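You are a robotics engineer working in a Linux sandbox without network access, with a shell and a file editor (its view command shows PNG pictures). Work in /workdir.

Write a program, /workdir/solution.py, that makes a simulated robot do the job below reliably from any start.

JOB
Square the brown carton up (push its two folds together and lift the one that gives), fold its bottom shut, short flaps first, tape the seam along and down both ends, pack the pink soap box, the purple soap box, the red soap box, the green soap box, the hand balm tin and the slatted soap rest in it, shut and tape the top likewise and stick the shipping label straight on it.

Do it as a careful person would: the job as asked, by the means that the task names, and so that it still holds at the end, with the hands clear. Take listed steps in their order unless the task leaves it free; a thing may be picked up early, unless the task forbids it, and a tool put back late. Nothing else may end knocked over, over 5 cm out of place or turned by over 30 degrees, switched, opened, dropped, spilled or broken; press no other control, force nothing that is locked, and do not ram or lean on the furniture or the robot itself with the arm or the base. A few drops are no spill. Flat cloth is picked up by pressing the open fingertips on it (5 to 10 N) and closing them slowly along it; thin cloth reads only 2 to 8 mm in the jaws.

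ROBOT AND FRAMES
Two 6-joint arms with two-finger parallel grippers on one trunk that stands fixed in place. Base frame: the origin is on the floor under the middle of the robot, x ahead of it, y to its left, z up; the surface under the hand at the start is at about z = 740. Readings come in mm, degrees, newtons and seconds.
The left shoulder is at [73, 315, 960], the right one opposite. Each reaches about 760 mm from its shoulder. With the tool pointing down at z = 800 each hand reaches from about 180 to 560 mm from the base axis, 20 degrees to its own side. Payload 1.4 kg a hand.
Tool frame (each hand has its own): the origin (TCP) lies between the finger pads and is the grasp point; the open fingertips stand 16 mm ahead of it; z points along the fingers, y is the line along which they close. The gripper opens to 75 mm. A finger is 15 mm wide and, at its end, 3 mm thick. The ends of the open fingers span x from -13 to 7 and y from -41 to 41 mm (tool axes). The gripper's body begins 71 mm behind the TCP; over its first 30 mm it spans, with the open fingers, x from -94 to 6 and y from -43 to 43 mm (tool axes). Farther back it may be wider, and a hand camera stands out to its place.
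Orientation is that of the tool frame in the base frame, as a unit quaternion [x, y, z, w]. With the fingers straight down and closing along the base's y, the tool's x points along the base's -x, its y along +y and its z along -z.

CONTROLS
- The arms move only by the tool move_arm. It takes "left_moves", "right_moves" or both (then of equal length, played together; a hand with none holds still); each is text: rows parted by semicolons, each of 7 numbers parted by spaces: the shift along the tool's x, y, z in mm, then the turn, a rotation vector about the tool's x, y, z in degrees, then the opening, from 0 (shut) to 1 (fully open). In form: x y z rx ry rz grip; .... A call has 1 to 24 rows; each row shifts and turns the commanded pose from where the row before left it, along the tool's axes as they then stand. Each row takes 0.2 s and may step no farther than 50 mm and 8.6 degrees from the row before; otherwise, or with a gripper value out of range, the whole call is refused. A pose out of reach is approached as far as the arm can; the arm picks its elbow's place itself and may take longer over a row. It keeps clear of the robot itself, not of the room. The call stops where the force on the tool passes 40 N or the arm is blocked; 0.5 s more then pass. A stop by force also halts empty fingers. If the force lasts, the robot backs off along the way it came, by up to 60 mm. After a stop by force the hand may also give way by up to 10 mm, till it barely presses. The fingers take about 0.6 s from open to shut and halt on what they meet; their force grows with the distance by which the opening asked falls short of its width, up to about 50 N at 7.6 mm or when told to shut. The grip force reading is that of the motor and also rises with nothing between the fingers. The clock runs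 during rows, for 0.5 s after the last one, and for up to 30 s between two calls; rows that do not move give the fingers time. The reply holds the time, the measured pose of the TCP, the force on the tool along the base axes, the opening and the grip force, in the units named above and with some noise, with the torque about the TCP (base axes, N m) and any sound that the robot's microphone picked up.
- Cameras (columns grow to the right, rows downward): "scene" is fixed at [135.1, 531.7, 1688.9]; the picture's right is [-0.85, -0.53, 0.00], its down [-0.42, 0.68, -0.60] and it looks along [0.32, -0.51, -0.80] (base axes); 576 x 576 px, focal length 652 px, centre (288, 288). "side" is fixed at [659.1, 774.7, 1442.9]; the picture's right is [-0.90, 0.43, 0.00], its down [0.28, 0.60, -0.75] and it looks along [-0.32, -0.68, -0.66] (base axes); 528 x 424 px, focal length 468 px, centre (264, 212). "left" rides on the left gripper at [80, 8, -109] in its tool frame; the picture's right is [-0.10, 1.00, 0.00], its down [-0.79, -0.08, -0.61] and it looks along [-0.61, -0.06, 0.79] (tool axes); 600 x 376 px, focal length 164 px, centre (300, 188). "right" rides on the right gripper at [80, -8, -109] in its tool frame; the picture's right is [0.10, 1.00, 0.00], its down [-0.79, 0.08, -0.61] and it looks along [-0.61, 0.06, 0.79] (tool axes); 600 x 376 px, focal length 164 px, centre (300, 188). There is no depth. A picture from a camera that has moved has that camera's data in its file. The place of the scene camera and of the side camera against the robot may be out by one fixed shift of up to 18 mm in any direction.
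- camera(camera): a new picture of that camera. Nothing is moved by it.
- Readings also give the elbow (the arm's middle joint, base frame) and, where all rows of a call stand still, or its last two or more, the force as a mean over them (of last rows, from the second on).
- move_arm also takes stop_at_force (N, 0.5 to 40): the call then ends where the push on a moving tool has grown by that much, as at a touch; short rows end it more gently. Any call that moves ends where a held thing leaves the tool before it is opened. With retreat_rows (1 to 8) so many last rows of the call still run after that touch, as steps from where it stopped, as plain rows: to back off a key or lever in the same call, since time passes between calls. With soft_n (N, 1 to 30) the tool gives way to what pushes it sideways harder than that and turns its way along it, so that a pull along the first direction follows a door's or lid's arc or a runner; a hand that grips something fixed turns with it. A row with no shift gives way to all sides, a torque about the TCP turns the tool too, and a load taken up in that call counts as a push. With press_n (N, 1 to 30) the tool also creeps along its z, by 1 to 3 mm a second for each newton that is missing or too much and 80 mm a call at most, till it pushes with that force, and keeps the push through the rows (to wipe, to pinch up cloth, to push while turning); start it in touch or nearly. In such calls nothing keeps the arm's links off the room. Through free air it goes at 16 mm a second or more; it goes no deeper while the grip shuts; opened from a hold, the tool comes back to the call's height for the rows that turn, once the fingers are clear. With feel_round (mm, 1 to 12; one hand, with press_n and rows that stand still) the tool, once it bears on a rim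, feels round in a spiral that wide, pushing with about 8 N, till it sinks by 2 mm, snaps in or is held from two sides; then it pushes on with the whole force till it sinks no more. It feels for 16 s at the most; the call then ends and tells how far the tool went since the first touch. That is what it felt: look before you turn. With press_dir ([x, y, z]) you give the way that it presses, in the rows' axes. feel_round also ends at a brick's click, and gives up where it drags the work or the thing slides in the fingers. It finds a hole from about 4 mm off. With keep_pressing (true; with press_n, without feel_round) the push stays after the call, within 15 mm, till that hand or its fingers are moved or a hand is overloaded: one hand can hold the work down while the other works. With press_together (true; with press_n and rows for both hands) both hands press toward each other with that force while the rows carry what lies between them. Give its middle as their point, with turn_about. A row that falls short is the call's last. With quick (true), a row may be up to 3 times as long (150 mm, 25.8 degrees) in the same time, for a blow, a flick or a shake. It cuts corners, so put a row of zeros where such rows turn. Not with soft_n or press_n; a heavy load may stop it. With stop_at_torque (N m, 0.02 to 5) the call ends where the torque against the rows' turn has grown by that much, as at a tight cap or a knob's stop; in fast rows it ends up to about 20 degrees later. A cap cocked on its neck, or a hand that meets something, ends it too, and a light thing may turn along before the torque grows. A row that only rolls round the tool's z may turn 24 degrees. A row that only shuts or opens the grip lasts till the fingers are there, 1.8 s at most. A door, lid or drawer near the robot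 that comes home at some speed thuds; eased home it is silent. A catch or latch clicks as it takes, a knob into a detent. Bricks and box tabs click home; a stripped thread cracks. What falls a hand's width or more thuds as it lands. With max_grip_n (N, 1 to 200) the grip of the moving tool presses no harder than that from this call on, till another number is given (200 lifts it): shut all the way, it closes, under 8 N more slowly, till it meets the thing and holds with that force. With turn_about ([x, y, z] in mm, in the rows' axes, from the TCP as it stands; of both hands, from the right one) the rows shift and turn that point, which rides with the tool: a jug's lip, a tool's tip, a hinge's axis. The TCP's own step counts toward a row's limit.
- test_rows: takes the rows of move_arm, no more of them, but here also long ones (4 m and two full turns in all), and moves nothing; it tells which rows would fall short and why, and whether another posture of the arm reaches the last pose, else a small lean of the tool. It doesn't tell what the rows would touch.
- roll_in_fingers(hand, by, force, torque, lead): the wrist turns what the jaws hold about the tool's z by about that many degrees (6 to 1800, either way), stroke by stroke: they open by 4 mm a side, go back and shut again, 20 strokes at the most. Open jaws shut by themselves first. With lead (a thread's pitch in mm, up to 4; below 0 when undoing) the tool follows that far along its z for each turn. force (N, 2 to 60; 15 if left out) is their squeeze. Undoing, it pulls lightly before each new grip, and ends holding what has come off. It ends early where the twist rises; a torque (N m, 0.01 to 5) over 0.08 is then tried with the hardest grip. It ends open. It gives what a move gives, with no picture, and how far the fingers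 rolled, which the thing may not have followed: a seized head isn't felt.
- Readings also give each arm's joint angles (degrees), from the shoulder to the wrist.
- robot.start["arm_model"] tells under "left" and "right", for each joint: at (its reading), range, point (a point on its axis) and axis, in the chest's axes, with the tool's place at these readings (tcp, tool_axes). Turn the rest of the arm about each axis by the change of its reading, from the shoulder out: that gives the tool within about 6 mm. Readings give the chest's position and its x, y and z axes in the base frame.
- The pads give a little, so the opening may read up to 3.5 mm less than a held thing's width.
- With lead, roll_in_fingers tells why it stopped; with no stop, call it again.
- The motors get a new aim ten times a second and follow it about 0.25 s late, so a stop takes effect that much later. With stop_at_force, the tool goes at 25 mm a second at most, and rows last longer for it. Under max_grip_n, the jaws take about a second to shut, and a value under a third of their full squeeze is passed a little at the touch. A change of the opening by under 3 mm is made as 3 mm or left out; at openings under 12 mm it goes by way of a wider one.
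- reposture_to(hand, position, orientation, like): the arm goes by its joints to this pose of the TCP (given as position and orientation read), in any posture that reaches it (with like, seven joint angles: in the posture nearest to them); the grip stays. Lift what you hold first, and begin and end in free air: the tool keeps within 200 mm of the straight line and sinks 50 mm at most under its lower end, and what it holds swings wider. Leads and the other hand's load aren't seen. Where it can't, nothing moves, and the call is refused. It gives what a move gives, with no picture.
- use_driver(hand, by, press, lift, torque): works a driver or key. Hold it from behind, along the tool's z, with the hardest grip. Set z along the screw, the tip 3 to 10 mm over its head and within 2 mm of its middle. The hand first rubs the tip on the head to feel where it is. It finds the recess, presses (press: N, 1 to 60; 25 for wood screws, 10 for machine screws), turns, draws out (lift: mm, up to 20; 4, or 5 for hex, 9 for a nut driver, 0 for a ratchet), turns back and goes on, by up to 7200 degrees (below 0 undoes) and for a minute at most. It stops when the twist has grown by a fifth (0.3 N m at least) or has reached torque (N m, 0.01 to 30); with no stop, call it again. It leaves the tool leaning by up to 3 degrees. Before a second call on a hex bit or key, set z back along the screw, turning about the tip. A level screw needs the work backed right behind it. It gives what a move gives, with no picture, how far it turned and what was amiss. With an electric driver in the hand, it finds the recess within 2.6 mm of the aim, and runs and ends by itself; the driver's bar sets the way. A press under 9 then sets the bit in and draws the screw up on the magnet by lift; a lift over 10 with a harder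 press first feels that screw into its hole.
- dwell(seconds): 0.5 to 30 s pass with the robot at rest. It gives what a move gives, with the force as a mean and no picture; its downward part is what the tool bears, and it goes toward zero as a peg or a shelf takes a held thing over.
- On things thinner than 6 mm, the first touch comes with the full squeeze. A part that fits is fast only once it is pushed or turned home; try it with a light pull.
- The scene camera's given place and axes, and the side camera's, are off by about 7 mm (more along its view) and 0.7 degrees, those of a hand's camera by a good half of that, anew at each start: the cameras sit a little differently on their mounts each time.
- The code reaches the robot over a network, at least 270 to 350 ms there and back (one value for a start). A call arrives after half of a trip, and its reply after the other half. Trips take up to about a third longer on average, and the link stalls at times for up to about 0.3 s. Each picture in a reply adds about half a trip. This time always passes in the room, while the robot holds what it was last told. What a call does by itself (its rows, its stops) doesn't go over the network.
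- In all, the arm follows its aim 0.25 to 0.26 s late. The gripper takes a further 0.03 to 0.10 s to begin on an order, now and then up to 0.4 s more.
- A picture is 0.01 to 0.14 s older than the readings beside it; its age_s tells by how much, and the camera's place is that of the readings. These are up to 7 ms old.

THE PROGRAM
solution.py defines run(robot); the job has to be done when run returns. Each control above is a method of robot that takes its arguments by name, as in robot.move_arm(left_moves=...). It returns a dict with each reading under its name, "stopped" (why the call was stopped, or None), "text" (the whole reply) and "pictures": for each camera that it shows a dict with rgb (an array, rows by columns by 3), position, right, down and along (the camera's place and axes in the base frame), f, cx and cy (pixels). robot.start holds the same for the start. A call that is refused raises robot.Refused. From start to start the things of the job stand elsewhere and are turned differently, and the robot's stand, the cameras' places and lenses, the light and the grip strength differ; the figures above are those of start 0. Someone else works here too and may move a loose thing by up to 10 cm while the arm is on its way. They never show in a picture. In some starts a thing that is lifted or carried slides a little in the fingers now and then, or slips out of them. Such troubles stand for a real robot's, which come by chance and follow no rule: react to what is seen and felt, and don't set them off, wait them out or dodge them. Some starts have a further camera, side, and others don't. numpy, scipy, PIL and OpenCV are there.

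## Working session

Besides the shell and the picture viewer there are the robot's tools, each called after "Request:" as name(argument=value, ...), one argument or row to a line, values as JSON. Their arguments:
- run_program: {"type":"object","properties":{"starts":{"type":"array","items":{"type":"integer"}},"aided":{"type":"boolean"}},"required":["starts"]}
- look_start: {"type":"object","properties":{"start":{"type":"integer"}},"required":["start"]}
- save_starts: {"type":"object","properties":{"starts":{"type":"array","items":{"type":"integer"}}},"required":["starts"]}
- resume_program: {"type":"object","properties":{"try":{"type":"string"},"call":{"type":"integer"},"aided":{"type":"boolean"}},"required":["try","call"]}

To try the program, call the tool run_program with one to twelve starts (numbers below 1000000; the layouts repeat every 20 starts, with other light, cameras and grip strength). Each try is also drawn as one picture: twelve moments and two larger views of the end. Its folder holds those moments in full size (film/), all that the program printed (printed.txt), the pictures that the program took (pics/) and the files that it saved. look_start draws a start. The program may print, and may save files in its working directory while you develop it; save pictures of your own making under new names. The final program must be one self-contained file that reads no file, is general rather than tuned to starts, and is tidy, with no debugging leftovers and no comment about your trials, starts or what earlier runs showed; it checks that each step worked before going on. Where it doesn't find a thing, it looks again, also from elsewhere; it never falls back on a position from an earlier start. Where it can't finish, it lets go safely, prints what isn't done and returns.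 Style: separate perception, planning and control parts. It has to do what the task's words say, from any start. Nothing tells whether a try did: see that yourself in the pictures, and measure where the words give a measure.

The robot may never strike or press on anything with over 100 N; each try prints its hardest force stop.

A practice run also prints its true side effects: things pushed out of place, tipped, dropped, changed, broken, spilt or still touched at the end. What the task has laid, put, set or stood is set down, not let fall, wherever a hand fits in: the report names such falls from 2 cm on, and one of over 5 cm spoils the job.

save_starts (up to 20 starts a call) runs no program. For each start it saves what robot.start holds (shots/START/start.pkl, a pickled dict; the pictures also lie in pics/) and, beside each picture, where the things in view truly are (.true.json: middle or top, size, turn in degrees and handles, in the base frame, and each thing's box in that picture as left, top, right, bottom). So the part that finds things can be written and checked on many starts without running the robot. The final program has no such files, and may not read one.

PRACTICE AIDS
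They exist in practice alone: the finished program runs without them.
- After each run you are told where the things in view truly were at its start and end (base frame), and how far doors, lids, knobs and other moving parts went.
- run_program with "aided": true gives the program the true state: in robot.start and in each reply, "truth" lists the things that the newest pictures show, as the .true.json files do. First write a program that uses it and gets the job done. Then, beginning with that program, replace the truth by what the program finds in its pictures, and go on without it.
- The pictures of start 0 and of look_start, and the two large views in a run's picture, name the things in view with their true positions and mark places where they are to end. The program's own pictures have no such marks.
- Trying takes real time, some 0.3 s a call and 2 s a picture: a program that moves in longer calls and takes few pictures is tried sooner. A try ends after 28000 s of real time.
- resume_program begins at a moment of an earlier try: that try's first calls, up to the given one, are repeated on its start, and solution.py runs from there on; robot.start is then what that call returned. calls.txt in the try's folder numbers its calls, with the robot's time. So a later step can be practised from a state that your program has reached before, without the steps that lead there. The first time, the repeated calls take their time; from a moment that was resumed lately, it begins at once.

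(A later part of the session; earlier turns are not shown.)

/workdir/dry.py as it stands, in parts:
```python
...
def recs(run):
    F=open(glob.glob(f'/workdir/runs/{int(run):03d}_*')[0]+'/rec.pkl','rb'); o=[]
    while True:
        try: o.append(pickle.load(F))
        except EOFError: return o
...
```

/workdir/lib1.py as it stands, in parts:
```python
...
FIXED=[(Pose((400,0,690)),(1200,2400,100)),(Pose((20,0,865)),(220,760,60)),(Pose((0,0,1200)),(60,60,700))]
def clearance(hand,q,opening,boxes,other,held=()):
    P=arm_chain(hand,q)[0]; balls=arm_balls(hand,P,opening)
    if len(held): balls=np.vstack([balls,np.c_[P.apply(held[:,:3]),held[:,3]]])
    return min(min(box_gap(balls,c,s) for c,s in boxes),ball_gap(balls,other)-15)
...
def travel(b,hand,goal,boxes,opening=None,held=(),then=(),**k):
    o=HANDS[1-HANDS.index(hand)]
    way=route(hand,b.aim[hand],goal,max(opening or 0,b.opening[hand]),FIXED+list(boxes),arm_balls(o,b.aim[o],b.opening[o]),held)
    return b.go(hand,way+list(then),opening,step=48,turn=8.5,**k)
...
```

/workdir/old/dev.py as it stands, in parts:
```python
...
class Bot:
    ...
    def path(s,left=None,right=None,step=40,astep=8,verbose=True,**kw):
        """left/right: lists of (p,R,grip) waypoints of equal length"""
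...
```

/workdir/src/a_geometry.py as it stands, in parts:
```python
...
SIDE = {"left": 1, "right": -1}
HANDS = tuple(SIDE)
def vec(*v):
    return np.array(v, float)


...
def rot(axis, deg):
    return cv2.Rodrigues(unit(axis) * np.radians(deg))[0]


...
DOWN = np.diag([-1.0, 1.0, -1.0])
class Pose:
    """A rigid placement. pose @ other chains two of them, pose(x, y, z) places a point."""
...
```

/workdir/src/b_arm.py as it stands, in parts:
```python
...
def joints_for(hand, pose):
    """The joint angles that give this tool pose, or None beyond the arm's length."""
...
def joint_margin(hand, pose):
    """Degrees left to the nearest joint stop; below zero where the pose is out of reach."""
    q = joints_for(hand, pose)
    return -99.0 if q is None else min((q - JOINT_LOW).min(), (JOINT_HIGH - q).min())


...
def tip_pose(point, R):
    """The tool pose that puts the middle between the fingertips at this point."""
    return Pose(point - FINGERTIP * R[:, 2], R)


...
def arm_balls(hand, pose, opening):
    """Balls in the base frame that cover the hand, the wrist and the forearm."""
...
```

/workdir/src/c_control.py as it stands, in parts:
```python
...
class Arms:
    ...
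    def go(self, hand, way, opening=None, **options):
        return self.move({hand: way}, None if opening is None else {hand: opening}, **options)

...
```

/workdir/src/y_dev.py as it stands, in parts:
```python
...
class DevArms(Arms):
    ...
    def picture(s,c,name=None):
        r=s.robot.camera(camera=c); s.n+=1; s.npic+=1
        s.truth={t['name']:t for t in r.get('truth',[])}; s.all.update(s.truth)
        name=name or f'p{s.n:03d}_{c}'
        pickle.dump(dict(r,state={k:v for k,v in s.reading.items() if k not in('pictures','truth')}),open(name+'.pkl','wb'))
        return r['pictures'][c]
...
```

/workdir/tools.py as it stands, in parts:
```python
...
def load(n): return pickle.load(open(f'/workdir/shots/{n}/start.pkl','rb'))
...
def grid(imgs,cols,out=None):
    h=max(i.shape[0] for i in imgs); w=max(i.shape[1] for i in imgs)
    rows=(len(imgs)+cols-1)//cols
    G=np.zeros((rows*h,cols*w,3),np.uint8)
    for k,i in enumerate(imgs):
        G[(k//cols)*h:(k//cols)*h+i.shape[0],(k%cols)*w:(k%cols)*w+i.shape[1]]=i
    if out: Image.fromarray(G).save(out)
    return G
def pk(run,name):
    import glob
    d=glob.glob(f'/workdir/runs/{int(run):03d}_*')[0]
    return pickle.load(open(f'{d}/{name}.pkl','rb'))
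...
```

View /workdir/tmp/a.png

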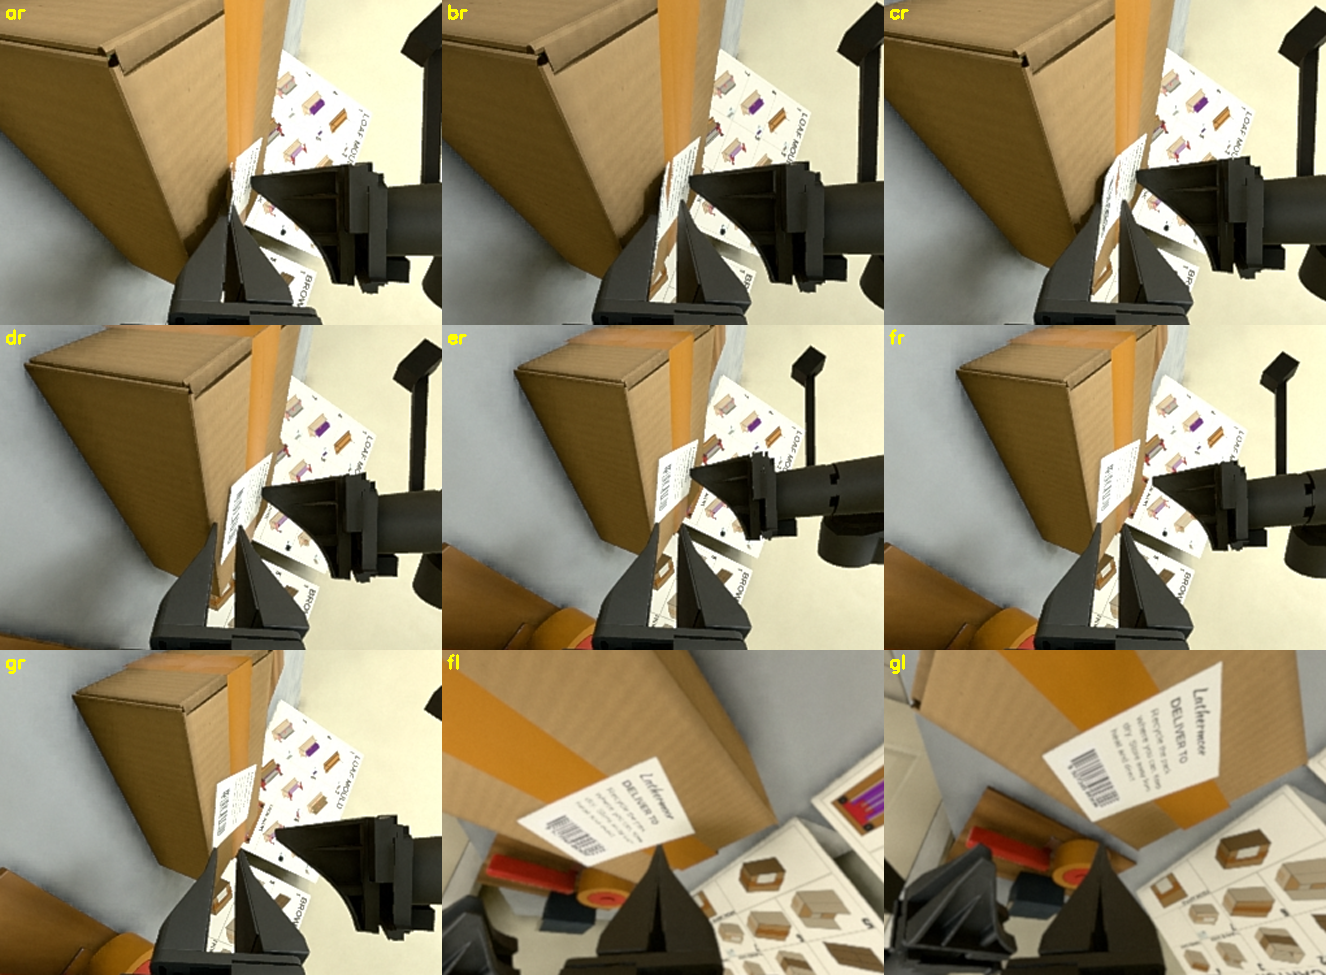

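```bash
cd /workdir
ls shots/3/pics; python3 -c "
import json
d=json.load(open('shots/3/pics/000_left.true.json')) if __import__('os').path.exists('shots/3/pics/000_left.true.json') else None
print({k:v for k,v in d.items() if k!='things'})
for t in d['things']: print(t)
from tools import *
s=load(3); print(s.keys()); print({k:v for k,v in s['pictures']['left'].items() if k!='rgb'})
r=pk(60,'ar'); print(r.keys()); print(r['truth'][:3])
"
```

```text
000_left.json
000_left.png
000_left.true.json
000_right.json
000_right.png
000_right.true.json
000_scene.json
000_scene.png
000_scene.true.json
000_side.json
000_side.png
000_side.true.json
{'time_s': 0.0}
{'name': 'pink soap box', 'centre': [342.0, 325.0, 766.0], 'size': [54.0, 82.0, 31.0], 'yaw': -79.0, 'tilt': 0, 'foot_top_z': [751.0, 782.0], 'box': [318, 106, 358, 161]}
{'name': 'brown carton inside', 'top': [344.0, 58.0, 823.0], 'size': [208.0, 148.0], 'yaw': -88.0}
{'name': 'purple soap box', 'centre': [355.0, 236.0, 766.0], 'size': [54.0, 82.0, 31.0], 'yaw': -81.0, 'tilt': 0, 'foot_top_z': [751.0, 782.0], 'box': [272, 121, 312, 172]}
{'name': 'red soap box', 'centre': [454.0, 340.0, 766.0], 'size': [54.0, 82.0, 31.0], 'yaw': -83.0, 'tilt': 0, 'foot_top_z': [751.0, 782.0], 'box': [331, 161, 360, 202]}
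{'name': 'green soap box', 'centre': [467.0, 251.0, 766.0], 'size': [54.0, 82.0, 31.0], 'yaw': -85.0, 'tilt': 0, 'foot_top_z': [751.0, 782.0], 'box': [292, 171, 322, 209]}
{'name': 'hand balm tin', 'centre': [553.0, 356.0, 763.0], 'size': [49.0, 49.0, 24.0], 'yaw': -82.0, 'tilt': 0, 'foot_top_z': [751.0, 775.0], 'box': [341, 204, 346, 219]}
{'name': 'slatted soap rest', 'centre': [581.0, 267.0, 760.0], 'size': [90.0, 52.0, 19.0], 'yaw': 8.0, 'tilt': 0, 'foot_top_z': [751.0, 770.0], 'box': [305, 205, 331, 235]}
{'name': 'shipping label', 'centre': [521.0, -464.0, 826.0], 'size': [76.0, 114.0, 0.0], 'yaw': -95.0, 'tilt': 0, 'foot_top_z': [825.0, 827.0], 'box': [14, 238, 79, 263]}
{'name': 'brown carton back bottom flap', 'centre': [302.0, -103.0, 751.0], 'handles': [[271.0, -140.0, 751.0]], 'moves': 'turns', 'axis': [0.03, -1.0, 0.0], 'pivot': [343.0, -102.0, 751.0], 'now': 0.0, 'shut_open': [90.0, 0.0], 'box': [65, 114, 186, 169]}
{'name': 'brown carton back wall', 'centre': [394.0, -100.0, 751.0], 'moves': 'turns', 'axis': [-1.0, -0.03, 0.0], 'pivot': [397.0, -210.0, 749.0], 'now': 178.0, 'shut_open': [90.0, 0.0], 'box': [100, 153, 212, 203]}
{'name': 'brown carton front bottom flap', 'centre': [297.0, 57.0, 742.0], 'handles': [[264.0, 92.0, 742.0]], 'moves': 'turns', 'axis': [-0.03, 1.0, 0.0], 'pivot': [338.0, 58.0, 742.0], 'now': 0.0, 'shut_open': [90.0, 0.0], 'box': [142, 95, 259, 152]}
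{'name': 'brown carton left bottom flap', 'centre': [300.0, 87.0, 748.0], 'handles': [[269.0, 60.0, 749.0]], 'moves': 'turns', 'axis': [0.03, -1.0, 0.03], 'pivot': [341.0, 88.0, 748.0], 'now': 0.0, 'shut_open': [90.0, 0.0], 'box': [165, 98, 259, 155]}
{'name': 'brown carton right wall', 'centre': [395.0, -130.0, 745.0], 'moves': 'turns', 'axis': [-1.0, -0.03, 0.0], 'pivot': [392.0, -50.0, 743.0], 'now': 2.0, 'shut_open': [90.0, 0.0]}
{'name': 'order board', 'centre': [460.0, 296.0, 745.0], 'size': [170.0, 330.0, 11.0], 'yaw': -82.0, 'tilt': 0, 'foot_top_z': [740.0, 751.0], 'box': [266, 97, 362, 231]}
{'name': 'brown carton left wall', 'centre': [388.0, 90.0, 748.0], 'moves': 'turns', 'axis': [-1.0, -0.03, 0.0], 'pivot': [390.0, 10.0, 749.0], 'now': 2.0, 'shut_open': [90.0, 0.0], 'box': [189, 141, 273, 189]}
{'name': 'brown carton back top flap', 'centre': [485.0, -97.0, 751.0], 'handles': [[517.0, -96.0, 751.0]], 'moves': 'turns', 'axis': [-0.03, 1.0, 0.0], 'pivot': [444.0, -98.0, 751.0], 'now': 0.0, 'shut_open': [90.0, 0.0], 'box': [136, 191, 221, 223]}
dict_keys(['stopped', 'text', 'time_s', 'left_position', 'left_orientation', 'left_ft_force', 'left_torque', 'left_gripper_width', 'left_gripper_force', 'left_joint angles', 'left_elbow', 'right_position', 'right_orientation', 'right_ft_force', 'right_torque', 'right_gripper_width', 'right_gripper_force', 'right_joint angles', 'right_elbow', 'chest position', 'chest axes', 'pictures', 'arm_model'])
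{'position': array([ 221.6,  261.4, 1077.3]), 'right': array([0.0974, 0.9952, 0.0068]), 'down': array([ 0.785 , -0.0809,  0.6142]), 'along': array([ 0.6118, -0.0544, -0.7892]), 'f': 164.0, 'cx': 300.0, 'cy': 188.0, 'age_s': 0.109}
dict_keys(['stopped', 'text', 'taken', 'truth', 'pictures', 'state'])
[{'name': 'brown carton', 'centre': [461.0, 48.0, 792.0], 'size': [220.0, 101.0, 4.0], 'yaw': -25.0, 'tilt': 90, 'foot_top_z': [742.0, 843.0]}, {'name': 'shipping label', 'centre': [521.0, -464.0, 826.0], 'size': [76.0, 114.0, 0.0], 'yaw': -95.0, 'tilt': 0, 'foot_top_z': [825.0, 827.0]}, {'name': 'packing tool board', 'centre': [492.0, -399.0, 745.0], 'size': [250.0, 320.0, 11.0], 'yaw': -95.0, 'tilt': 0, 'foot_top_z': [740.0, 751.0]}]
```

```bash
cd /workdir; ls runs/060_start3/pics | head -8; python3 -c "
from tools import *
ims=[]
for n in range(20):
    s=load(n); p=s['pictures']['scene']; im=cv2.resize(p['rgb'],None,fx=340/p['rgb'].shape[1],fy=340/p['rgb'].shape[1],interpolation=cv2.INTER_AREA).copy(); cv2.putText(im,str(n),(5,18),0,.6,(255,255,0),2); ims.append(im)
    print(n,list(s['pictures']),p['rgb'].shape,p['position'],round(p['f']),s['pictures']['left']['rgb'].shape,s['pictures']['left']['f'],s['pictures']['right']['f'],s['left_position'],s['right_position'])
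grid(ims,5,'tmp/a.png')"
```

```text
572_scene.json
572_scene.png
574_scene.json
574_scene.png
575_right.json
575_right.png
577_scene.json
577_scene.png
0 ['scene', 'right', 'left', 'side'] (576, 576, 3) [ 135.1  531.7 1688.9] 652 (376, 600, 3) 164.0 164.0 [204.4, 514.8, 967.4] [271.4, -30.3, 967.8]
1 ['scene', 'right', 'left', 'side'] (576, 576, 3) [ 695.8  636.9 1427.6] 512 (376, 600, 3) 164.0 164.0 [322.7, 227.0, 967.4] [269.4, -42.8, 1000.4]
2 ['scene', 'right', 'left', 'side'] (576, 576, 3) [ 441.6  853.5 1420. ] 612 (376, 600, 3) 164.0 164.0 [275.3, 282.3, 1004.0] [271.8, -23.2, 967.9]
3 ['scene', 'right', 'left', 'side'] (576, 576, 3) [ 662.3 -541.3 1664.1] 525 (376, 600, 3) 164.0 164.0 [303.6, 254.3, 967.4] [269.4, -46.3, 967.7]
4 ['scene', 'right', 'left', 'side'] (576, 576, 3) [ 611.9 1255.2 1574.7] 791 (376, 600, 3) 164.0 164.0 [312.1, 447.1, 999.1] [271.7, 54.9, 967.4]
5 ['scene', 'right', 'left', 'side'] (576, 576, 3) [  39.2    4.  1472.3] 255 (376, 600, 3) 164.0 164.0 [274.5, 370.2, 1009.3] [273.3, -2.9, 967.6]
6 ['scene', 'right', 'left', 'side'] (576, 576, 3) [ 595.   409.3 1648.1] 551 (376, 600, 3) 164.0 164.0 [247.3, 307.9, 967.3] [272.9, -1.6, 967.8]
7 ['scene', 'right', 'left', 'side'] (576, 576, 3) [  -2.9 1249.3 1939.7] 791 (376, 600, 3) 164.0 164.0 [316.9, 302.4, 1029.0] [271.5, -30.8, 967.8]
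8 ['scene', 'right', 'left', 'side'] (576, 576, 3) [ 757.2  613.4 1565.9] 529 (376, 600, 3) 164.0 164.0 [231.8, 495.3, 968.1] [271.2, -39.6, 967.7]
9 ['scene', 'right', 'left', 'side'] (576, 576, 3) [ 700.   653.1 1375.3] 546 (376, 600, 3) 164.0 164.0 [288.3, 270.9, 1018.7] [270.7, -35.5, 967.3]
10 ['scene', 'right', 'left', 'side'] (576, 576, 3) [ 682.   674.8 1344.2] 489 (376, 600, 3) 164.0 164.0 [323.3, 228.1, 967.3] [272.0, -29.1, 968.1]
11 ['scene', 'right', 'left', 'side'] (576, 576, 3) [ 155.1  628.6 1645.7] 665 (376, 600, 3) 164.0 164.0 [184.3, 526.9, 966.7] [273.0, 16.2, 968.0]
12 ['scene', 'right', 'left', 'side'] (576, 576, 3) [ 112.5  608.5 1655.8] 646 (376, 600, 3) 164.0 164.0 [189.8, 524.2, 968.1] [273.4, -1.7, 968.0]
13 ['scene', 'right', 'left', 'side'] (576, 576, 3) [ 641.2  513.4 1611.9] 477 (376, 600, 3) 164.0 164.0 [274.3, 282.3, 967.7] [272.9, -23.2, 991.9]
14 ['scene', 'right', 'left', 'side'] (576, 576, 3) [ 651.9  587.2 1576.7] 406 (376, 600, 3) 164.0 164.0 [309.6, 342.3, 967.6] [273.1, -0.5, 968.1]
15 ['scene', 'right', 'left', 'side'] (576, 576, 3) [ 556.8 1125.2 1663.8] 791 (376, 600, 3) 164.0 164.0 [193.3, 521.5, 967.0] [273.3, -2.3, 967.9]
16 ['scene', 'right', 'left', 'side'] (576, 576, 3) [ 641.3  666.5 1420.6] 668 (376, 600, 3) 164.0 164.0 [317.8, 233.9, 967.8] [269.0, -44.2, 967.9]
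17 ['scene', 'right', 'left', 'side'] (576, 576, 3) [  19.    -7.1 1455.8] 266 (376, 600, 3) 164.0 164.0 [290.4, 326.3, 965.9] [273.3, 3.9, 968.2]
18 ['scene', 'right', 'left', 'side'] (576, 576, 3) [ 510.9  794.2 1454.2] 688 (376, 600, 3) 164.0 164.0 [206.7, 514.9, 967.2] [273.1, -3.4, 968.1]
19 ['scene', 'right', 'left', 'side'] (576, 576, 3) [ 533.4 1039.6 1711. ] 791 (376, 600, 3) 164.0 164.0 [214.5, 508.3, 967.5] [265.6, -66.8, 967.5]
```

View /workdir/tmp/a.png

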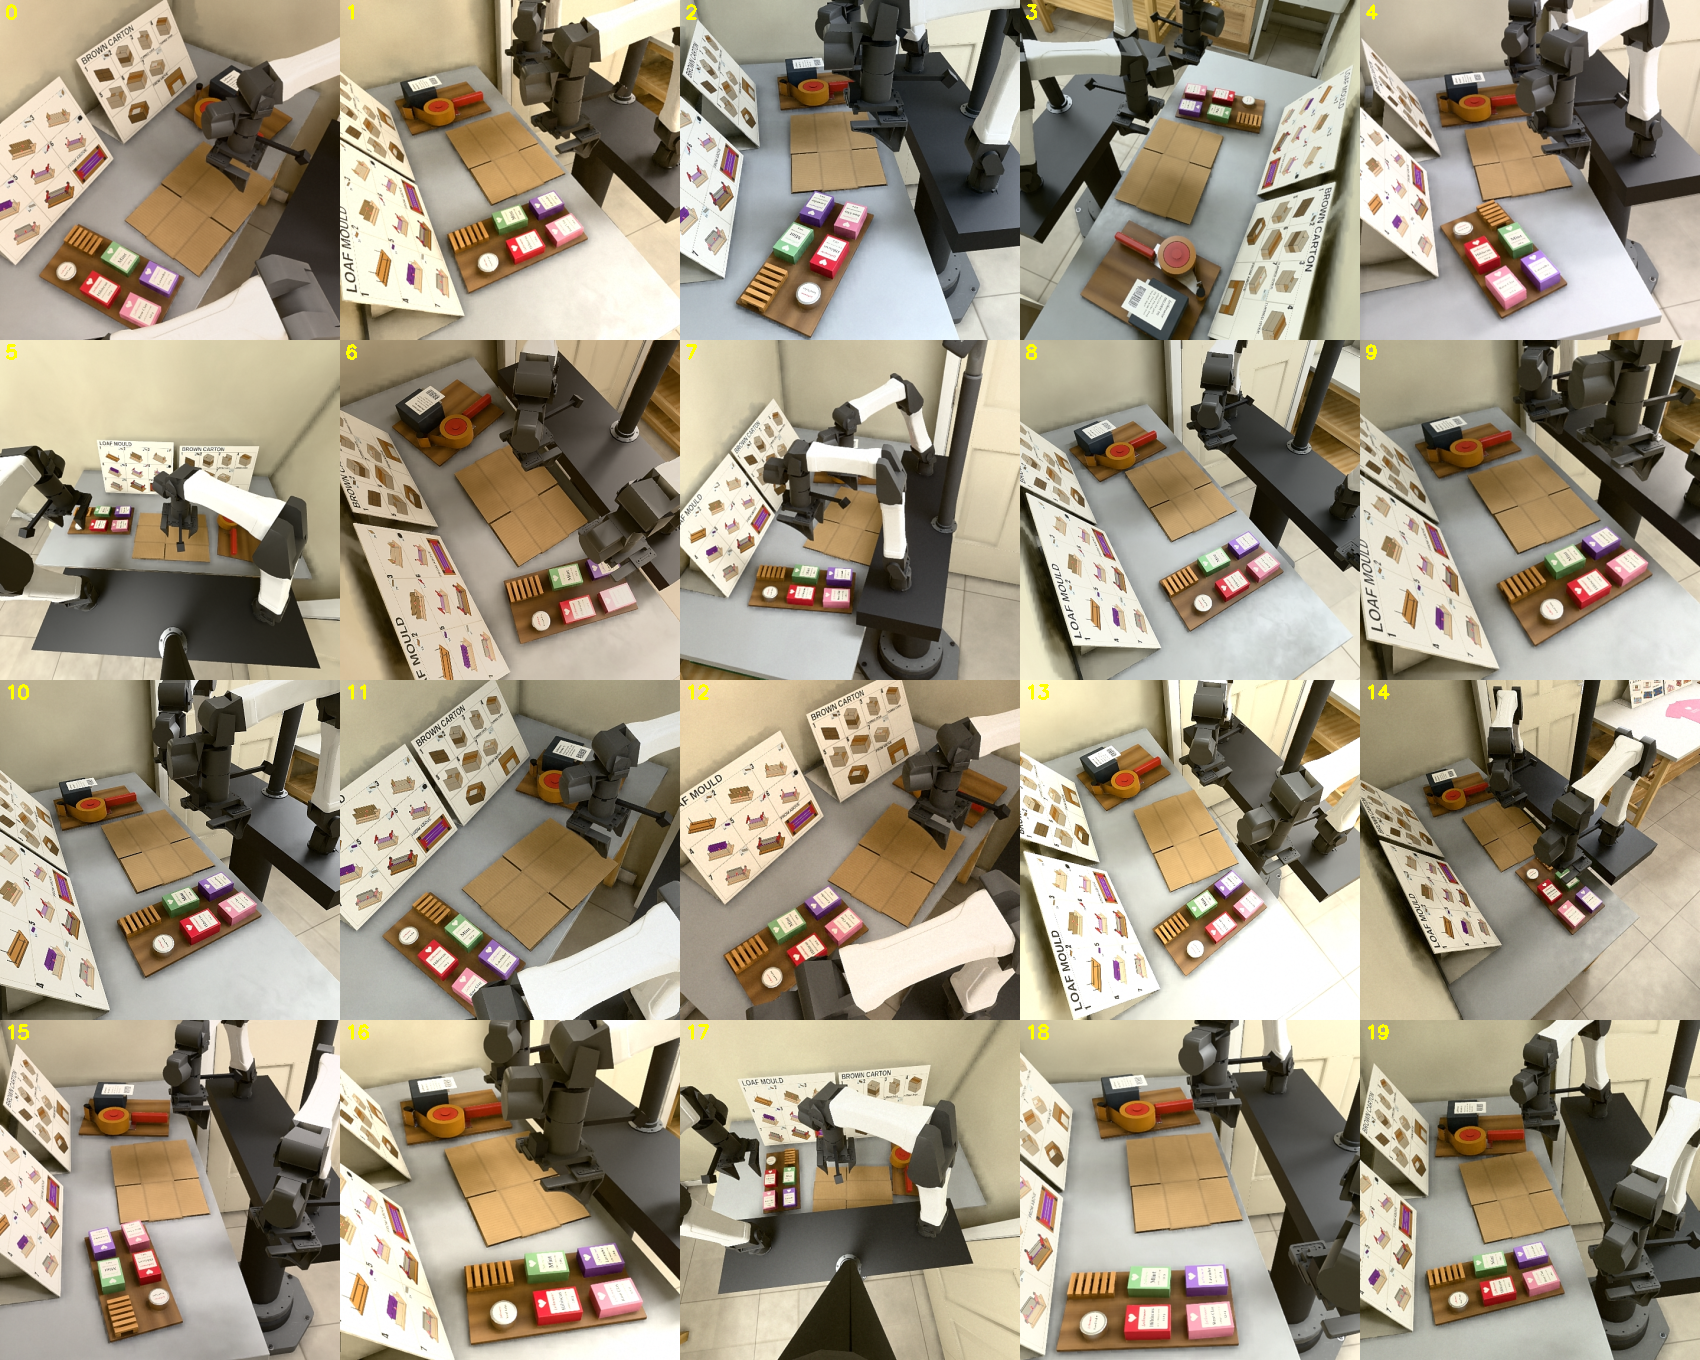

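```bash
cd /workdir; cat > exp0.py <<'EOF'
def run(robot):
    b=DevArms(robot); b.verbose=False; rng=np.random.default_rng(1)
    boxes=[(Pose((400,0,760)),(900,1600,150)),(Pose((690,0,900)),(200,1600,400))]
    pickle.dump(robot.start,open('start.pkl','wb'))
    park=lambda h:tip_pose(vec(230,SIDE[h]*450,1000),rot(Z,SIDE[h]*40)@rot(Y,-15)@DOWN)
    for h in HANDS: travel(b,h,park(h),boxes,75)
    b.picture('scene','scene')
    for h in HANDS:
        n=0
        while n<26:
            R=rot(Z,rng.uniform(-180,180))@rot(Y,-rng.uniform(0,60))@rot(Z,rng.uniform(-180,180))@DOWN
            P=tip_pose(vec(rng.uniform(270,480),SIDE[h]*rng.uniform(-40,330),rng.uniform(865,960)),R)
            if joint_margin(h,P)<10 or (R@vec(-.61,0,.79))[2]>-.45: continue
            o=HANDS[1-HANDS.index(h)]
            if clearance(h,joints_for(h,P),75,FIXED+boxes,arm_balls(o,b.aim[o],75))<25: continue
            travel(b,h,P,boxes,(75,40,0)[n%3]); b.picture(h,f'{h[0]}{n}'); n+=1
            if n%4==0:
                b.go(h,[P@Pose(R=rot(Z,8)@rot(X,8)@rot(Y,8)),P]); b.picture(h,f'{h[0]}{n-1}a')
                b.go(h,[P@Pose(R=rot(Z,-8)@rot(X,-8)@rot(Y,-8)),P]); b.picture(h,f'{h[0]}{n-1}b')
        travel(b,h,park(h),boxes,75)
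EOF
cat lib1.py exp0.py > exp.py; ./mk; time python3 dry.py 3 1 2>&1| tail
```

```text
Traceback (most recent call last):
  File "/workdir/dry.py", line 27, in <module>
    R=recs(sys.argv[1]); st=R[-1] if len(sys.argv)<3 else [r for r in R if r['n']<=int(sys.argv[2])][-1]
  File "/workdir/dry.py", line 7, in recs
    F=open(glob.glob(f'/workdir/runs/{int(run):03d}_*')[0]+'/rec.pkl','rb'); o=[]
FileNotFoundError: [Errno 2] No such file or directory: '/workdir/runs/003_start3/rec.pkl'
real	0m0.399s
user	0m0.508s
sys	0m0.047s
```

```bash
cd /workdir; python3 - <<'EOF'
s=open('dry.py').read()
s=s.replace("""    R=recs(sys.argv[1]); st=R[-1] if len(sys.argv)<3 else [r for r in R if r['n']<=int(sys.argv[2])][-1]
""","""    if sys.argv[1][0]=='s': st=tools.load(int(sys.argv[1][1:]))
    else: R=recs(sys.argv[1]); st=R[-1] if len(sys.argv)<3 else [r for r in R if r['n']<=int(sys.argv[2])][-1]
""")
open('dry.py','w').write(s)
EOF
time python3 dry.py s3 2>&1| tail -8;  python3 dry.py s0 2>&1| tail -3
```

```text
   route left trials 1 short 0 ends 28 112
   !!UNREACHABLE right [ 339.5 -152.4  955.8] [26.1 30.2 74.7 87.4 -4.1 28.8]
   route right trials 4 short 0 ends 31 83
min arm gap (193, 0.2) min joint margin (-1, 189.2) time 239.0
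   !!UNREACHABLE right [ 339.5 -152.4  955.8] [26.1 30.2 74.7 87.4 -4.1 28.8]
   route right trials 4 short 0 ends 31 83
min arm gap (247, 224.6) min joint margin (-1, 188.0) time 237.8
real	0m2.023s
user	0m2.129s
sys	0m0.066s
```

Request:
run_program(
  starts=[3,0,13,8],
  aided=true,
)

```text
start 3: the program ran to its end; ended at 362 s after 172 calls; force stops 0; side effects: none; picture: runs/062_start3/film.png
truly, at the start (base frame, mm): pink soap box middle [342.0, 325.0, 766.0], turned -79.0 degrees; brown carton inside top [344.0, 58.0, 823.0], turned -88.0 degrees; purple soap box middle [355.0, 236.0, 766.0], turned -81.0 degrees; red soap box middle [454.0, 340.0, 766.0], turned -83.0 degrees; green soap box middle [467.0, 251.0, 766.0], turned -85.0 degrees; hand balm tin middle [553.0, 356.0, 763.0], turned -82.0 degrees; slatted soap rest middle [581.0, 267.0, 760.0], turned 8.0 degrees; shipping label middle [521.0, -464.0, 826.0], turned -95.0 degrees; brown carton back bottom flap middle [302.0, -103.0, 751.0], turned to 0.0 degrees (shut 90.0, open 0.0); brown carton back wall middle [394.0, -100.0, 751.0], turned to 178.0 degrees (shut 90.0, open 0.0); brown carton front bottom flap middle [297.0, 57.0, 742.0], turned to 0.0 degrees (shut 90.0, open 0.0); brown carton left bottom flap middle [300.0, 87.0, 748.0], turned to 0.0 degrees (shut 90.0, open 0.0); brown carton right wall middle [395.0, -130.0, 745.0], turned to 2.0 degrees (shut 90.0, open 0.0); order board middle [460.0, 296.0, 745.0], turned -82.0 degrees; brown carton left wall middle [388.0, 90.0, 748.0], turned to 2.0 degrees (shut 90.0, open 0.0); brown carton back top flap middle [485.0, -97.0, 751.0], turned to 0.0 degrees (shut 90.0, open 0.0)
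truly, at the end (base frame, mm): brown carton middle [388.0, 60.0, 742.0], turned -88.0 degrees; pink soap box middle [342.0, 325.0, 766.0], turned -79.0 degrees; brown carton inside top [344.0, 58.0, 823.0], turned -88.0 degrees; purple soap box middle [355.0, 236.0, 766.0], turned -81.0 degrees; red soap box middle [454.0, 340.0, 766.0], turned -83.0 degrees; green soap box middle [467.0, 251.0, 766.0], turned -85.0 degrees; hand balm tin middle [553.0, 356.0, 763.0], turned -82.0 degrees; slatted soap rest middle [581.0, 267.0, 760.0], turned 8.0 degrees; shipping label middle [521.0, -464.0, 826.0], turned -95.0 degrees; packing tool board middle [492.0, -399.0, 745.0], turned -95.0 degrees; order board middle [460.0, 296.0, 745.0], turned -82.0 degrees; red tape gun middle [497.0, -324.0, 780.0], turned -5.0 degrees; label feeder middle [547.0, -466.0, 788.0], turned -95.0 degrees; brown carton right bottom flap middle [307.0, -133.0, 745.0], turned to -0.0 degrees (shut 90.0, open 0.0); brown carton back bottom flap middle [302.0, -103.0, 751.0], turned to 0.0 degrees (shut 90.0, open 0.0); brown carton right wall middle [395.0, -130.0, 745.0], turned to 2.0 degrees (shut 90.0, open 0.0)
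truly, parts that move: brown carton back bottom flap turns from 90 (shut) to 0 (open) degrees: 0 at the start, 0 to 0 on the way, 0 at the end; brown carton back wall turns from 90 (shut) to 0 (open) degrees: 178 at the start, 178 to 178 on the way, 178 at the end; brown carton front bottom flap turns from 90 (shut) to 0 (open) degrees: 0 at the start, 0 to 0 on the way, 0 at the end; brown carton left bottom flap turns from 90 (shut) to 0 (open) degrees: 0 at the start, 0 to 0 on the way, 0 at the end; brown carton right wall turns from 90 (shut) to 0 (open) degrees: 2 at the start, 2 to 2 on the way, 2 at the end; brown carton left wall turns from 90 (shut) to 0 (open) degrees: 2 at the start, 2 to 2 on the way, 2 at the end; brown carton back top flap turns from 90 (shut) to 0 (open) degrees: 0 at the start, 0 to 0 on the way, 0 at the end; brown carton right top flap turns from 90 (shut) to 0 (open) degrees: -0 at the start, -0 to -0 on the way, -0 at the end

start 0: the program ran to its end; ended at 366 s after 172 calls; force stops 0; side effects: none; picture: runs/062_start0/film.png
truly, at the start (base frame, mm): brown carton middle [391.0, 51.0, 742.0], turned -97.0 degrees; pink soap box middle [347.0, 330.0, 766.0], turned -83.0 degrees; brown carton inside top [347.0, 57.0, 823.0], turned -97.0 degrees; purple soap box middle [353.0, 240.0, 766.0], turned -85.0 degrees; red soap box middle [459.0, 338.0, 766.0], turned -87.0 degrees; green soap box middle [466.0, 249.0, 766.0], turned -89.0 degrees; hand balm tin middle [559.0, 348.0, 763.0], turned -86.0 degrees; slatted soap rest middle [582.0, 257.0, 760.0], turned 4.0 degrees; shipping label middle [484.0, -468.0, 826.0], turned -102.0 degrees; brown carton back bottom flap middle [280.0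, -96.0, 751.0], turned to 0.0 degrees (shut 90.0, open 0.0); brown carton front bottom flap middle [301.0, 63.0, 742.0], turned to 0.0 degrees (shut 90.0, open 0.0); brown carton left bottom flap middle [308.0, 92.0, 748.0], turned to 0.0 degrees (shut 90.0, open 0.0); brown carton back wall middle [371.0, -107.0, 751.0], turned to 178.0 degrees (shut 90.0, open 0.0); brown carton left wall middle [395.0, 81.0, 748.0], turned to 2.0 degrees (shut 90.0, open 0.0); brown carton back top flap middle [462.0, -119.0, 751.0], turned to 0.0 degrees (shut 90.0, open 0.0); brown carton front top flap middle [482.0, 40.0, 742.0], turned to 0.0 degrees (shut 90.0, open 0.0)
truly, at the end (base frame, mm): brown carton middle [391.0, 51.0, 742.0], turned -97.0 degrees; pink soap box middle [347.0, 330.0, 766.0], turned -83.0 degrees; brown carton inside top [347.0, 57.0, 823.0], turned -97.0 degrees; purple soap box middle [353.0, 240.0, 766.0], turned -85.0 degrees; red soap box middle [459.0, 338.0, 766.0], turned -87.0 degrees; green soap box middle [466.0, 249.0, 766.0], turned -89.0 degrees; hand balm tin middle [559.0, 348.0, 763.0], turned -86.0 degrees; slatted soap rest middle [582.0, 257.0, 760.0], turned 4.0 degrees; shipping label middle [484.0, -468.0, 826.0], turned -102.0 degrees; packing tool board middle [463.0, -400.0, 745.0], turned -102.0 degrees; label feeder middle [509.0, -474.0, 788.0], turned -102.0 degrees; order board middle [463.0, 293.0, 745.0], turned -86.0 degrees; red tape gun middle [478.0, -326.0, 780.0], turned -12.0 degrees; brown carton right wall middle [367.0, -137.0, 745.0], turned to 2.0 degrees (shut 90.0, open 0.0); brown carton left bottom flap middle [308.0, 92.0, 748.0], turned to 0.0 degrees (shut 90.0, open 0.0)
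truly, parts that move: brown carton back bottom flap turns from 90 (shut) to 0 (open) degrees: 0 at the start, 0 to 0 on the way, 0 at the end; brown carton front bottom flap turns from 90 (shut) to 0 (open) degrees: 0 at the start, 0 to 0 on the way, 0 at the end; brown carton left bottom flap turns from 90 (shut) to 0 (open) degrees: 0 at the start, 0 to 0 on the way, 0 at the end; brown carton back wall turns from 90 (shut) to 0 (open) degrees: 178 at the start, 178 to 178 on the way, 178 at the end; brown carton left wall turns from 90 (shut) to 0 (open) degrees: 2 at the start, 2 to 2 on the way, 2 at the end; brown carton back top flap turns from 90 (shut) to 0 (open) degrees: 0 at the start, 0 to 0 on the way, 0 at the end; brown carton front top flap turns from 90 (shut) to 0 (open) degrees: 0 at the start, 0 to 0 on the way, 0 at the end; brown carton left top flap turns from 90 (shut) to 0 (open) degrees: 0 at the start, 0 to 0 on the way, 0 at the end

start 13: the program ran to its end; ended at 349 s after 172 calls; force stops 0; side effects: none; picture: runs/062_start13/film.png
truly, at the start (base frame, mm): brown carton middle [399.0, 60.0, 742.0], turned -95.0 degrees; pink soap box middle [349.0, 326.0, 766.0], turned -78.0 degrees; brown carton inside top [355.0, 64.0, 823.0], turned -95.0 degrees; purple soap box middle [362.0, 237.0, 766.0], turned -80.0 degrees; red soap box middle [461.0, 343.0, 766.0], turned -82.0 degrees; green soap box middle [474.0, 254.0, 766.0], turned -84.0 degrees; hand balm tin middle [559.0, 360.0, 763.0], turned -81.0 degrees; slatted soap rest middle [589.0, 271.0, 760.0], turned 9.0 degrees; shipping label middle [509.0, -478.0, 826.0], turned -80.0 degrees; brown carton back bottom flap middle [295.0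, -91.0, 751.0], turned to 0.0 degrees (shut 90.0, open 0.0); brown carton front bottom flap middle [308.0, 68.0, 742.0], turned to 0.0 degrees (shut 90.0, open 0.0); brown carton left bottom flap middle [314.0, 98.0, 748.0], turned to 0.0 degrees (shut 90.0, open 0.0); brown carton back wall middle [386.0, -99.0, 751.0], turned to 178.0 degrees (shut 90.0, open 0.0); order board middle [467.0, 298.0, 745.0], turned -81.0 degrees; brown carton left wall middle [401.0, 90.0, 748.0], turned to 2.0 degrees (shut 90.0, open 0.0); brown carton back top flap middle [477.0, -107.0, 751.0], turned to 0.0 degrees (shut 90.0, open 0.0)
truly, at the end (base frame, mm): brown carton middle [399.0, 60.0, 742.0], turned -95.0 degrees; pink soap box middle [349.0, 326.0, 766.0], turned -78.0 degrees; brown carton inside top [355.0, 64.0, 823.0], turned -95.0 degrees; purple soap box middle [362.0, 237.0, 766.0], turned -80.0 degrees; red soap box middle [461.0, 343.0, 766.0], turned -82.0 degrees; green soap box middle [474.0, 254.0, 766.0], turned -84.0 degrees; hand balm tin middle [559.0, 360.0, 763.0], turned -81.0 degrees; slatted soap rest middle [589.0, 271.0, 760.0], turned 9.0 degrees; shipping label middle [509.0, -478.0, 826.0], turned -80.0 degrees; red tape gun middle [449.0, -349.0, 780.0], turned 10.0 degrees; packing tool board middle [464.0, -423.0, 745.0], turned -80.0 degrees; label feeder middle [535.0, -474.0, 788.0], turned -80.0 degrees; order board middle [467.0, 298.0, 745.0], turned -81.0 degrees; brown carton right bottom flap middle [296.0, -122.0, 745.0], turned to -0.0 degrees (shut 90.0, open 0.0); brown carton right wall middle [383.0, -129.0, 745.0], turned to 2.0 degrees (shut 90.0, open 0.0)
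truly, parts that move: brown carton back bottom flap turns from 90 (shut) to 0 (open) degrees: 0 at the start, 0 to 0 on the way, 0 at the end; brown carton front bottom flap turns from 90 (shut) to 0 (open) degrees: 0 at the start, 0 to 0 on the way, 0 at the end; brown carton left bottom flap turns from 90 (shut) to 0 (open) degrees: 0 at the start, 0 to 0 on the way, 0 at the end; brown carton back wall turns from 90 (shut) to 0 (open) degrees: 178 at the start, 178 to 178 on the way, 178 at the end; brown carton left wall turns from 90 (shut) to 0 (open) degrees: 2 at the start, 2 to 2 on the way, 2 at the end; brown carton back top flap turns from 90 (shut) to 0 (open) degrees: 0 at the start, 0 to 0 on the way, 0 at the end; brown carton front top flap turns from 90 (shut) to 0 (open) degrees: 0 at the start, 0 to 0 on the way, 0 at the end; brown carton left top flap turns from 90 (shut) to 0 (open) degrees: 0 at the start, 0 to 0 on the way, 0 at the end

start 8: the program ran to its end; ended at 354 s after 172 calls; force stops 0; side effects: none; picture: runs/062_start8/film.png
truly, at the start (base frame, mm): brown carton middle [394.0, -37.0, 742.0], turned -89.0 degrees; pink soap box middle [335.0, 298.0, 766.0], turned -84.0 degrees; brown carton inside top [349.0, -38.0, 823.0], turned -89.0 degrees; purple soap box middle [339.0, 208.0, 766.0], turned -86.0 degrees; red soap box middle [448.0, 303.0, 766.0], turned -88.0 degrees; green soap box middle [452.0, 213.0, 766.0], turned -90.0 degrees; hand balm tin middle [548.0, 309.0, 763.0], turned -87.0 degrees; slatted soap rest middle [568.0, 218.0, 760.0], turned 3.0 degrees; shipping label middle [544.0, -510.0, 826.0], turned -79.0 degrees; brown carton left bottom flap middle [306.0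, -9.0, 748.0], turned to 0.0 degrees (shut 90.0, open 0.0); brown carton front bottom flap middle [303.0, -39.0, 742.0], turned to 0.0 degrees (shut 90.0, open 0.0); brown carton left wall middle [393.0, -7.0, 748.0], turned to 2.0 degrees (shut 90.0, open 0.0); brown carton back bottom flap middle [306.0, -199.0, 751.0], turned to 0.0 degrees (shut 90.0, open 0.0); brown carton back wall middle [397.0, -197.0, 751.0], turned to 178.0 degrees (shut 90.0, open 0.0); brown carton left top flap middle [481.0, -5.0, 748.0], turned to 0.0 degrees (shut 90.0, open 0.0); brown carton front top flap middle [485.0, -35.0, 742.0], turned to 0.0 degrees (shut 90.0, open 0.0)
truly, at the end (base frame, mm): brown carton middle [394.0, -37.0, 742.0], turned -89.0 degrees; pink soap box middle [335.0, 298.0, 766.0], turned -84.0 degrees; brown carton inside top [349.0, -38.0, 823.0], turned -89.0 degrees; purple soap box middle [339.0, 208.0, 766.0], turned -86.0 degrees; red soap box middle [448.0, 303.0, 766.0], turned -88.0 degrees; green soap box middle [452.0, 213.0, 766.0], turned -90.0 degrees; hand balm tin middle [548.0, 309.0, 763.0], turned -87.0 degrees; slatted soap rest middle [568.0, 218.0, 760.0], turned 3.0 degrees; shipping label middle [544.0, -510.0, 826.0], turned -79.0 degrees; brown carton back bottom flap middle [306.0, -199.0, 751.0], turned to 0.0 degrees (shut 90.0, open 0.0); red tape gun middle [482.0, -382.0, 780.0], turned 11.0 degrees; packing tool board middle [498.0, -456.0, 745.0], turned -79.0 degrees; brown carton back wall middle [397.0, -197.0, 751.0], turned to 178.0 degrees (shut 90.0, open 0.0); order board middle [450.0, 258.0, 745.0], turned -87.0 degrees; label feeder middle [570.0, -505.0, 788.0], turned -79.0 degrees; brown carton back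 top flap middle [488.0, -195.0, 751.0], turned to 0.0 degrees (shut 90.0, open 0.0)
truly, parts that move: brown carton left bottom flap turns from 90 (shut) to 0 (open) degrees: 0 at the start, 0 to 0 on the way, 0 at the end; brown carton front bottom flap turns from 90 (shut) to 0 (open) degrees: 0 at the start, 0 to 0 on the way, 0 at the end; brown carton left wall turns from 90 (shut) to 0 (open) degrees: 2 at the start, 2 to 2 on the way, 2 at the end; brown carton back bottom flap turns from 90 (shut) to 0 (open) degrees: 0 at the start, 0 to 0 on the way, 0 at the end; brown carton back wall turns from 90 (shut) to 0 (open) degrees: 178 at the start, 178 to 178 on the way, 178 at the end; brown carton left top flap turns from 90 (shut) to 0 (open) degrees: 0 at the start, 0 to 0 on the way, 0 at the end; brown carton front top flap turns from 90 (shut) to 0 (open) degrees: 0 at the start, 0 to 0 on the way, 0 at the end; brown carton back top flap turns from 90 (shut) to 0 (open) degrees: 0 at the start, 0 to 0 on the way, 0 at the end
```

```bash
cd /workdir; ls runs | tail -4; ./lg | tail -5
```

```text
062_start0
062_start13
062_start3
062_start8
/workdir/runs/062_start8
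 route left trials 1 short 0 ends 28 112
 !!UNREACHABLE right [ 339.5 -152.4 955.8] [26.1 30.2 74.7 87.4 -4.1 28.8]
 route right trials 4 short 0 ends 31 83
```

```bash
cd /workdir
python3 -c "
from tools import *
ims=[]
for s,n in ((3,'l0'),(3,'r1'),(0,'l2'),(0,'r4'),(13,'l5'),(13,'r6'),(8,'l8'),(8,'r9'),(3,'r12')):
    r=pickle.load(open(f'runs/062_start{s}/{n}.pkl','rb')); ims.append(next(iter(r['pictures'].values()))['rgb'])
grid(ims,3,'tmp/a.png')
r=pickle.load(open('runs/062_start3/scene.pkl','rb'))
for t in r['truth']: print(t)
"
```

```text
{'name': 'pink soap box', 'centre': [342.0, 325.0, 766.0], 'size': [54.0, 82.0, 31.0], 'yaw': -79.0, 'tilt': 0, 'foot_top_z': [751.0, 782.0]}
{'name': 'brown carton inside', 'top': [344.0, 58.0, 823.0], 'size': [208.0, 148.0], 'yaw': -88.0}
{'name': 'purple soap box', 'centre': [355.0, 236.0, 766.0], 'size': [54.0, 82.0, 31.0], 'yaw': -81.0, 'tilt': 0, 'foot_top_z': [751.0, 782.0]}
{'name': 'red soap box', 'centre': [454.0, 340.0, 766.0], 'size': [54.0, 82.0, 31.0], 'yaw': -83.0, 'tilt': 0, 'foot_top_z': [751.0, 782.0]}
{'name': 'green soap box', 'centre': [467.0, 251.0, 766.0], 'size': [54.0, 82.0, 31.0], 'yaw': -85.0, 'tilt': 0, 'foot_top_z': [751.0, 782.0]}
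{'name': 'hand balm tin', 'centre': [553.0, 356.0, 763.0], 'size': [49.0, 49.0, 24.0], 'yaw': -82.0, 'tilt': 0, 'foot_top_z': [751.0, 775.0]}
{'name': 'slatted soap rest', 'centre': [581.0, 267.0, 760.0], 'size': [90.0, 52.0, 19.0], 'yaw': 8.0, 'tilt': 0, 'foot_top_z': [751.0, 770.0]}
{'name': 'shipping label', 'centre': [521.0, -464.0, 826.0], 'size': [76.0, 114.0, 0.0], 'yaw': -95.0, 'tilt': 0, 'foot_top_z': [825.0, 827.0]}
{'name': 'packing tool board', 'centre': [492.0, -399.0, 745.0], 'size': [250.0, 320.0, 11.0], 'yaw': -95.0, 'tilt': 0, 'foot_top_z': [740.0, 751.0]}
{'name': 'order board', 'centre': [460.0, 296.0, 745.0], 'size': [170.0, 330.0, 11.0], 'yaw': -82.0, 'tilt': 0, 'foot_top_z': [740.0, 751.0]}
{'name': 'label feeder', 'centre': [547.0, -466.0, 788.0], 'size': [120.0, 118.0, 75.0], 'yaw': -95.0, 'tilt': 0, 'foot_top_z': [751.0, 826.0]}
{'name': 'red tape gun', 'centre': [497.0, -324.0, 780.0], 'size': [307.0, 125.0, 58.0], 'yaw': -5.0, 'tilt': 0, 'foot_top_z': [751.0, 809.0], 'handles': [[403.0, -332.0, 780.0]]}
{'name': 'brown carton back bottom flap', 'centre': [302.0, -103.0, 751.0], 'handles': [[271.0, -140.0, 751.0]], 'moves': 'turns', 'axis': [0.03, -1.0, 0.0], 'pivot': [343.0, -102.0, 751.0], 'now': 0.0, 'shut_open': [90.0, 0.0]}
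{'name': 'brown carton right wall', 'centre': [395.0, -130.0, 745.0], 'moves': 'turns', 'axis': [-1.0, -0.03, 0.0], 'pivot': [392.0, -50.0, 743.0], 'now': 2.0, 'shut_open': [90.0, 0.0]}
{'name': 'brown carton left bottom flap', 'centre': [300.0, 87.0, 748.0], 'handles': [[269.0, 60.0, 749.0]], 'moves': 'turns', 'axis': [0.03, -1.0, 0.03], 'pivot': [341.0, 88.0, 748.0], 'now': 0.0, 'shut_open': [90.0, 0.0]}
```

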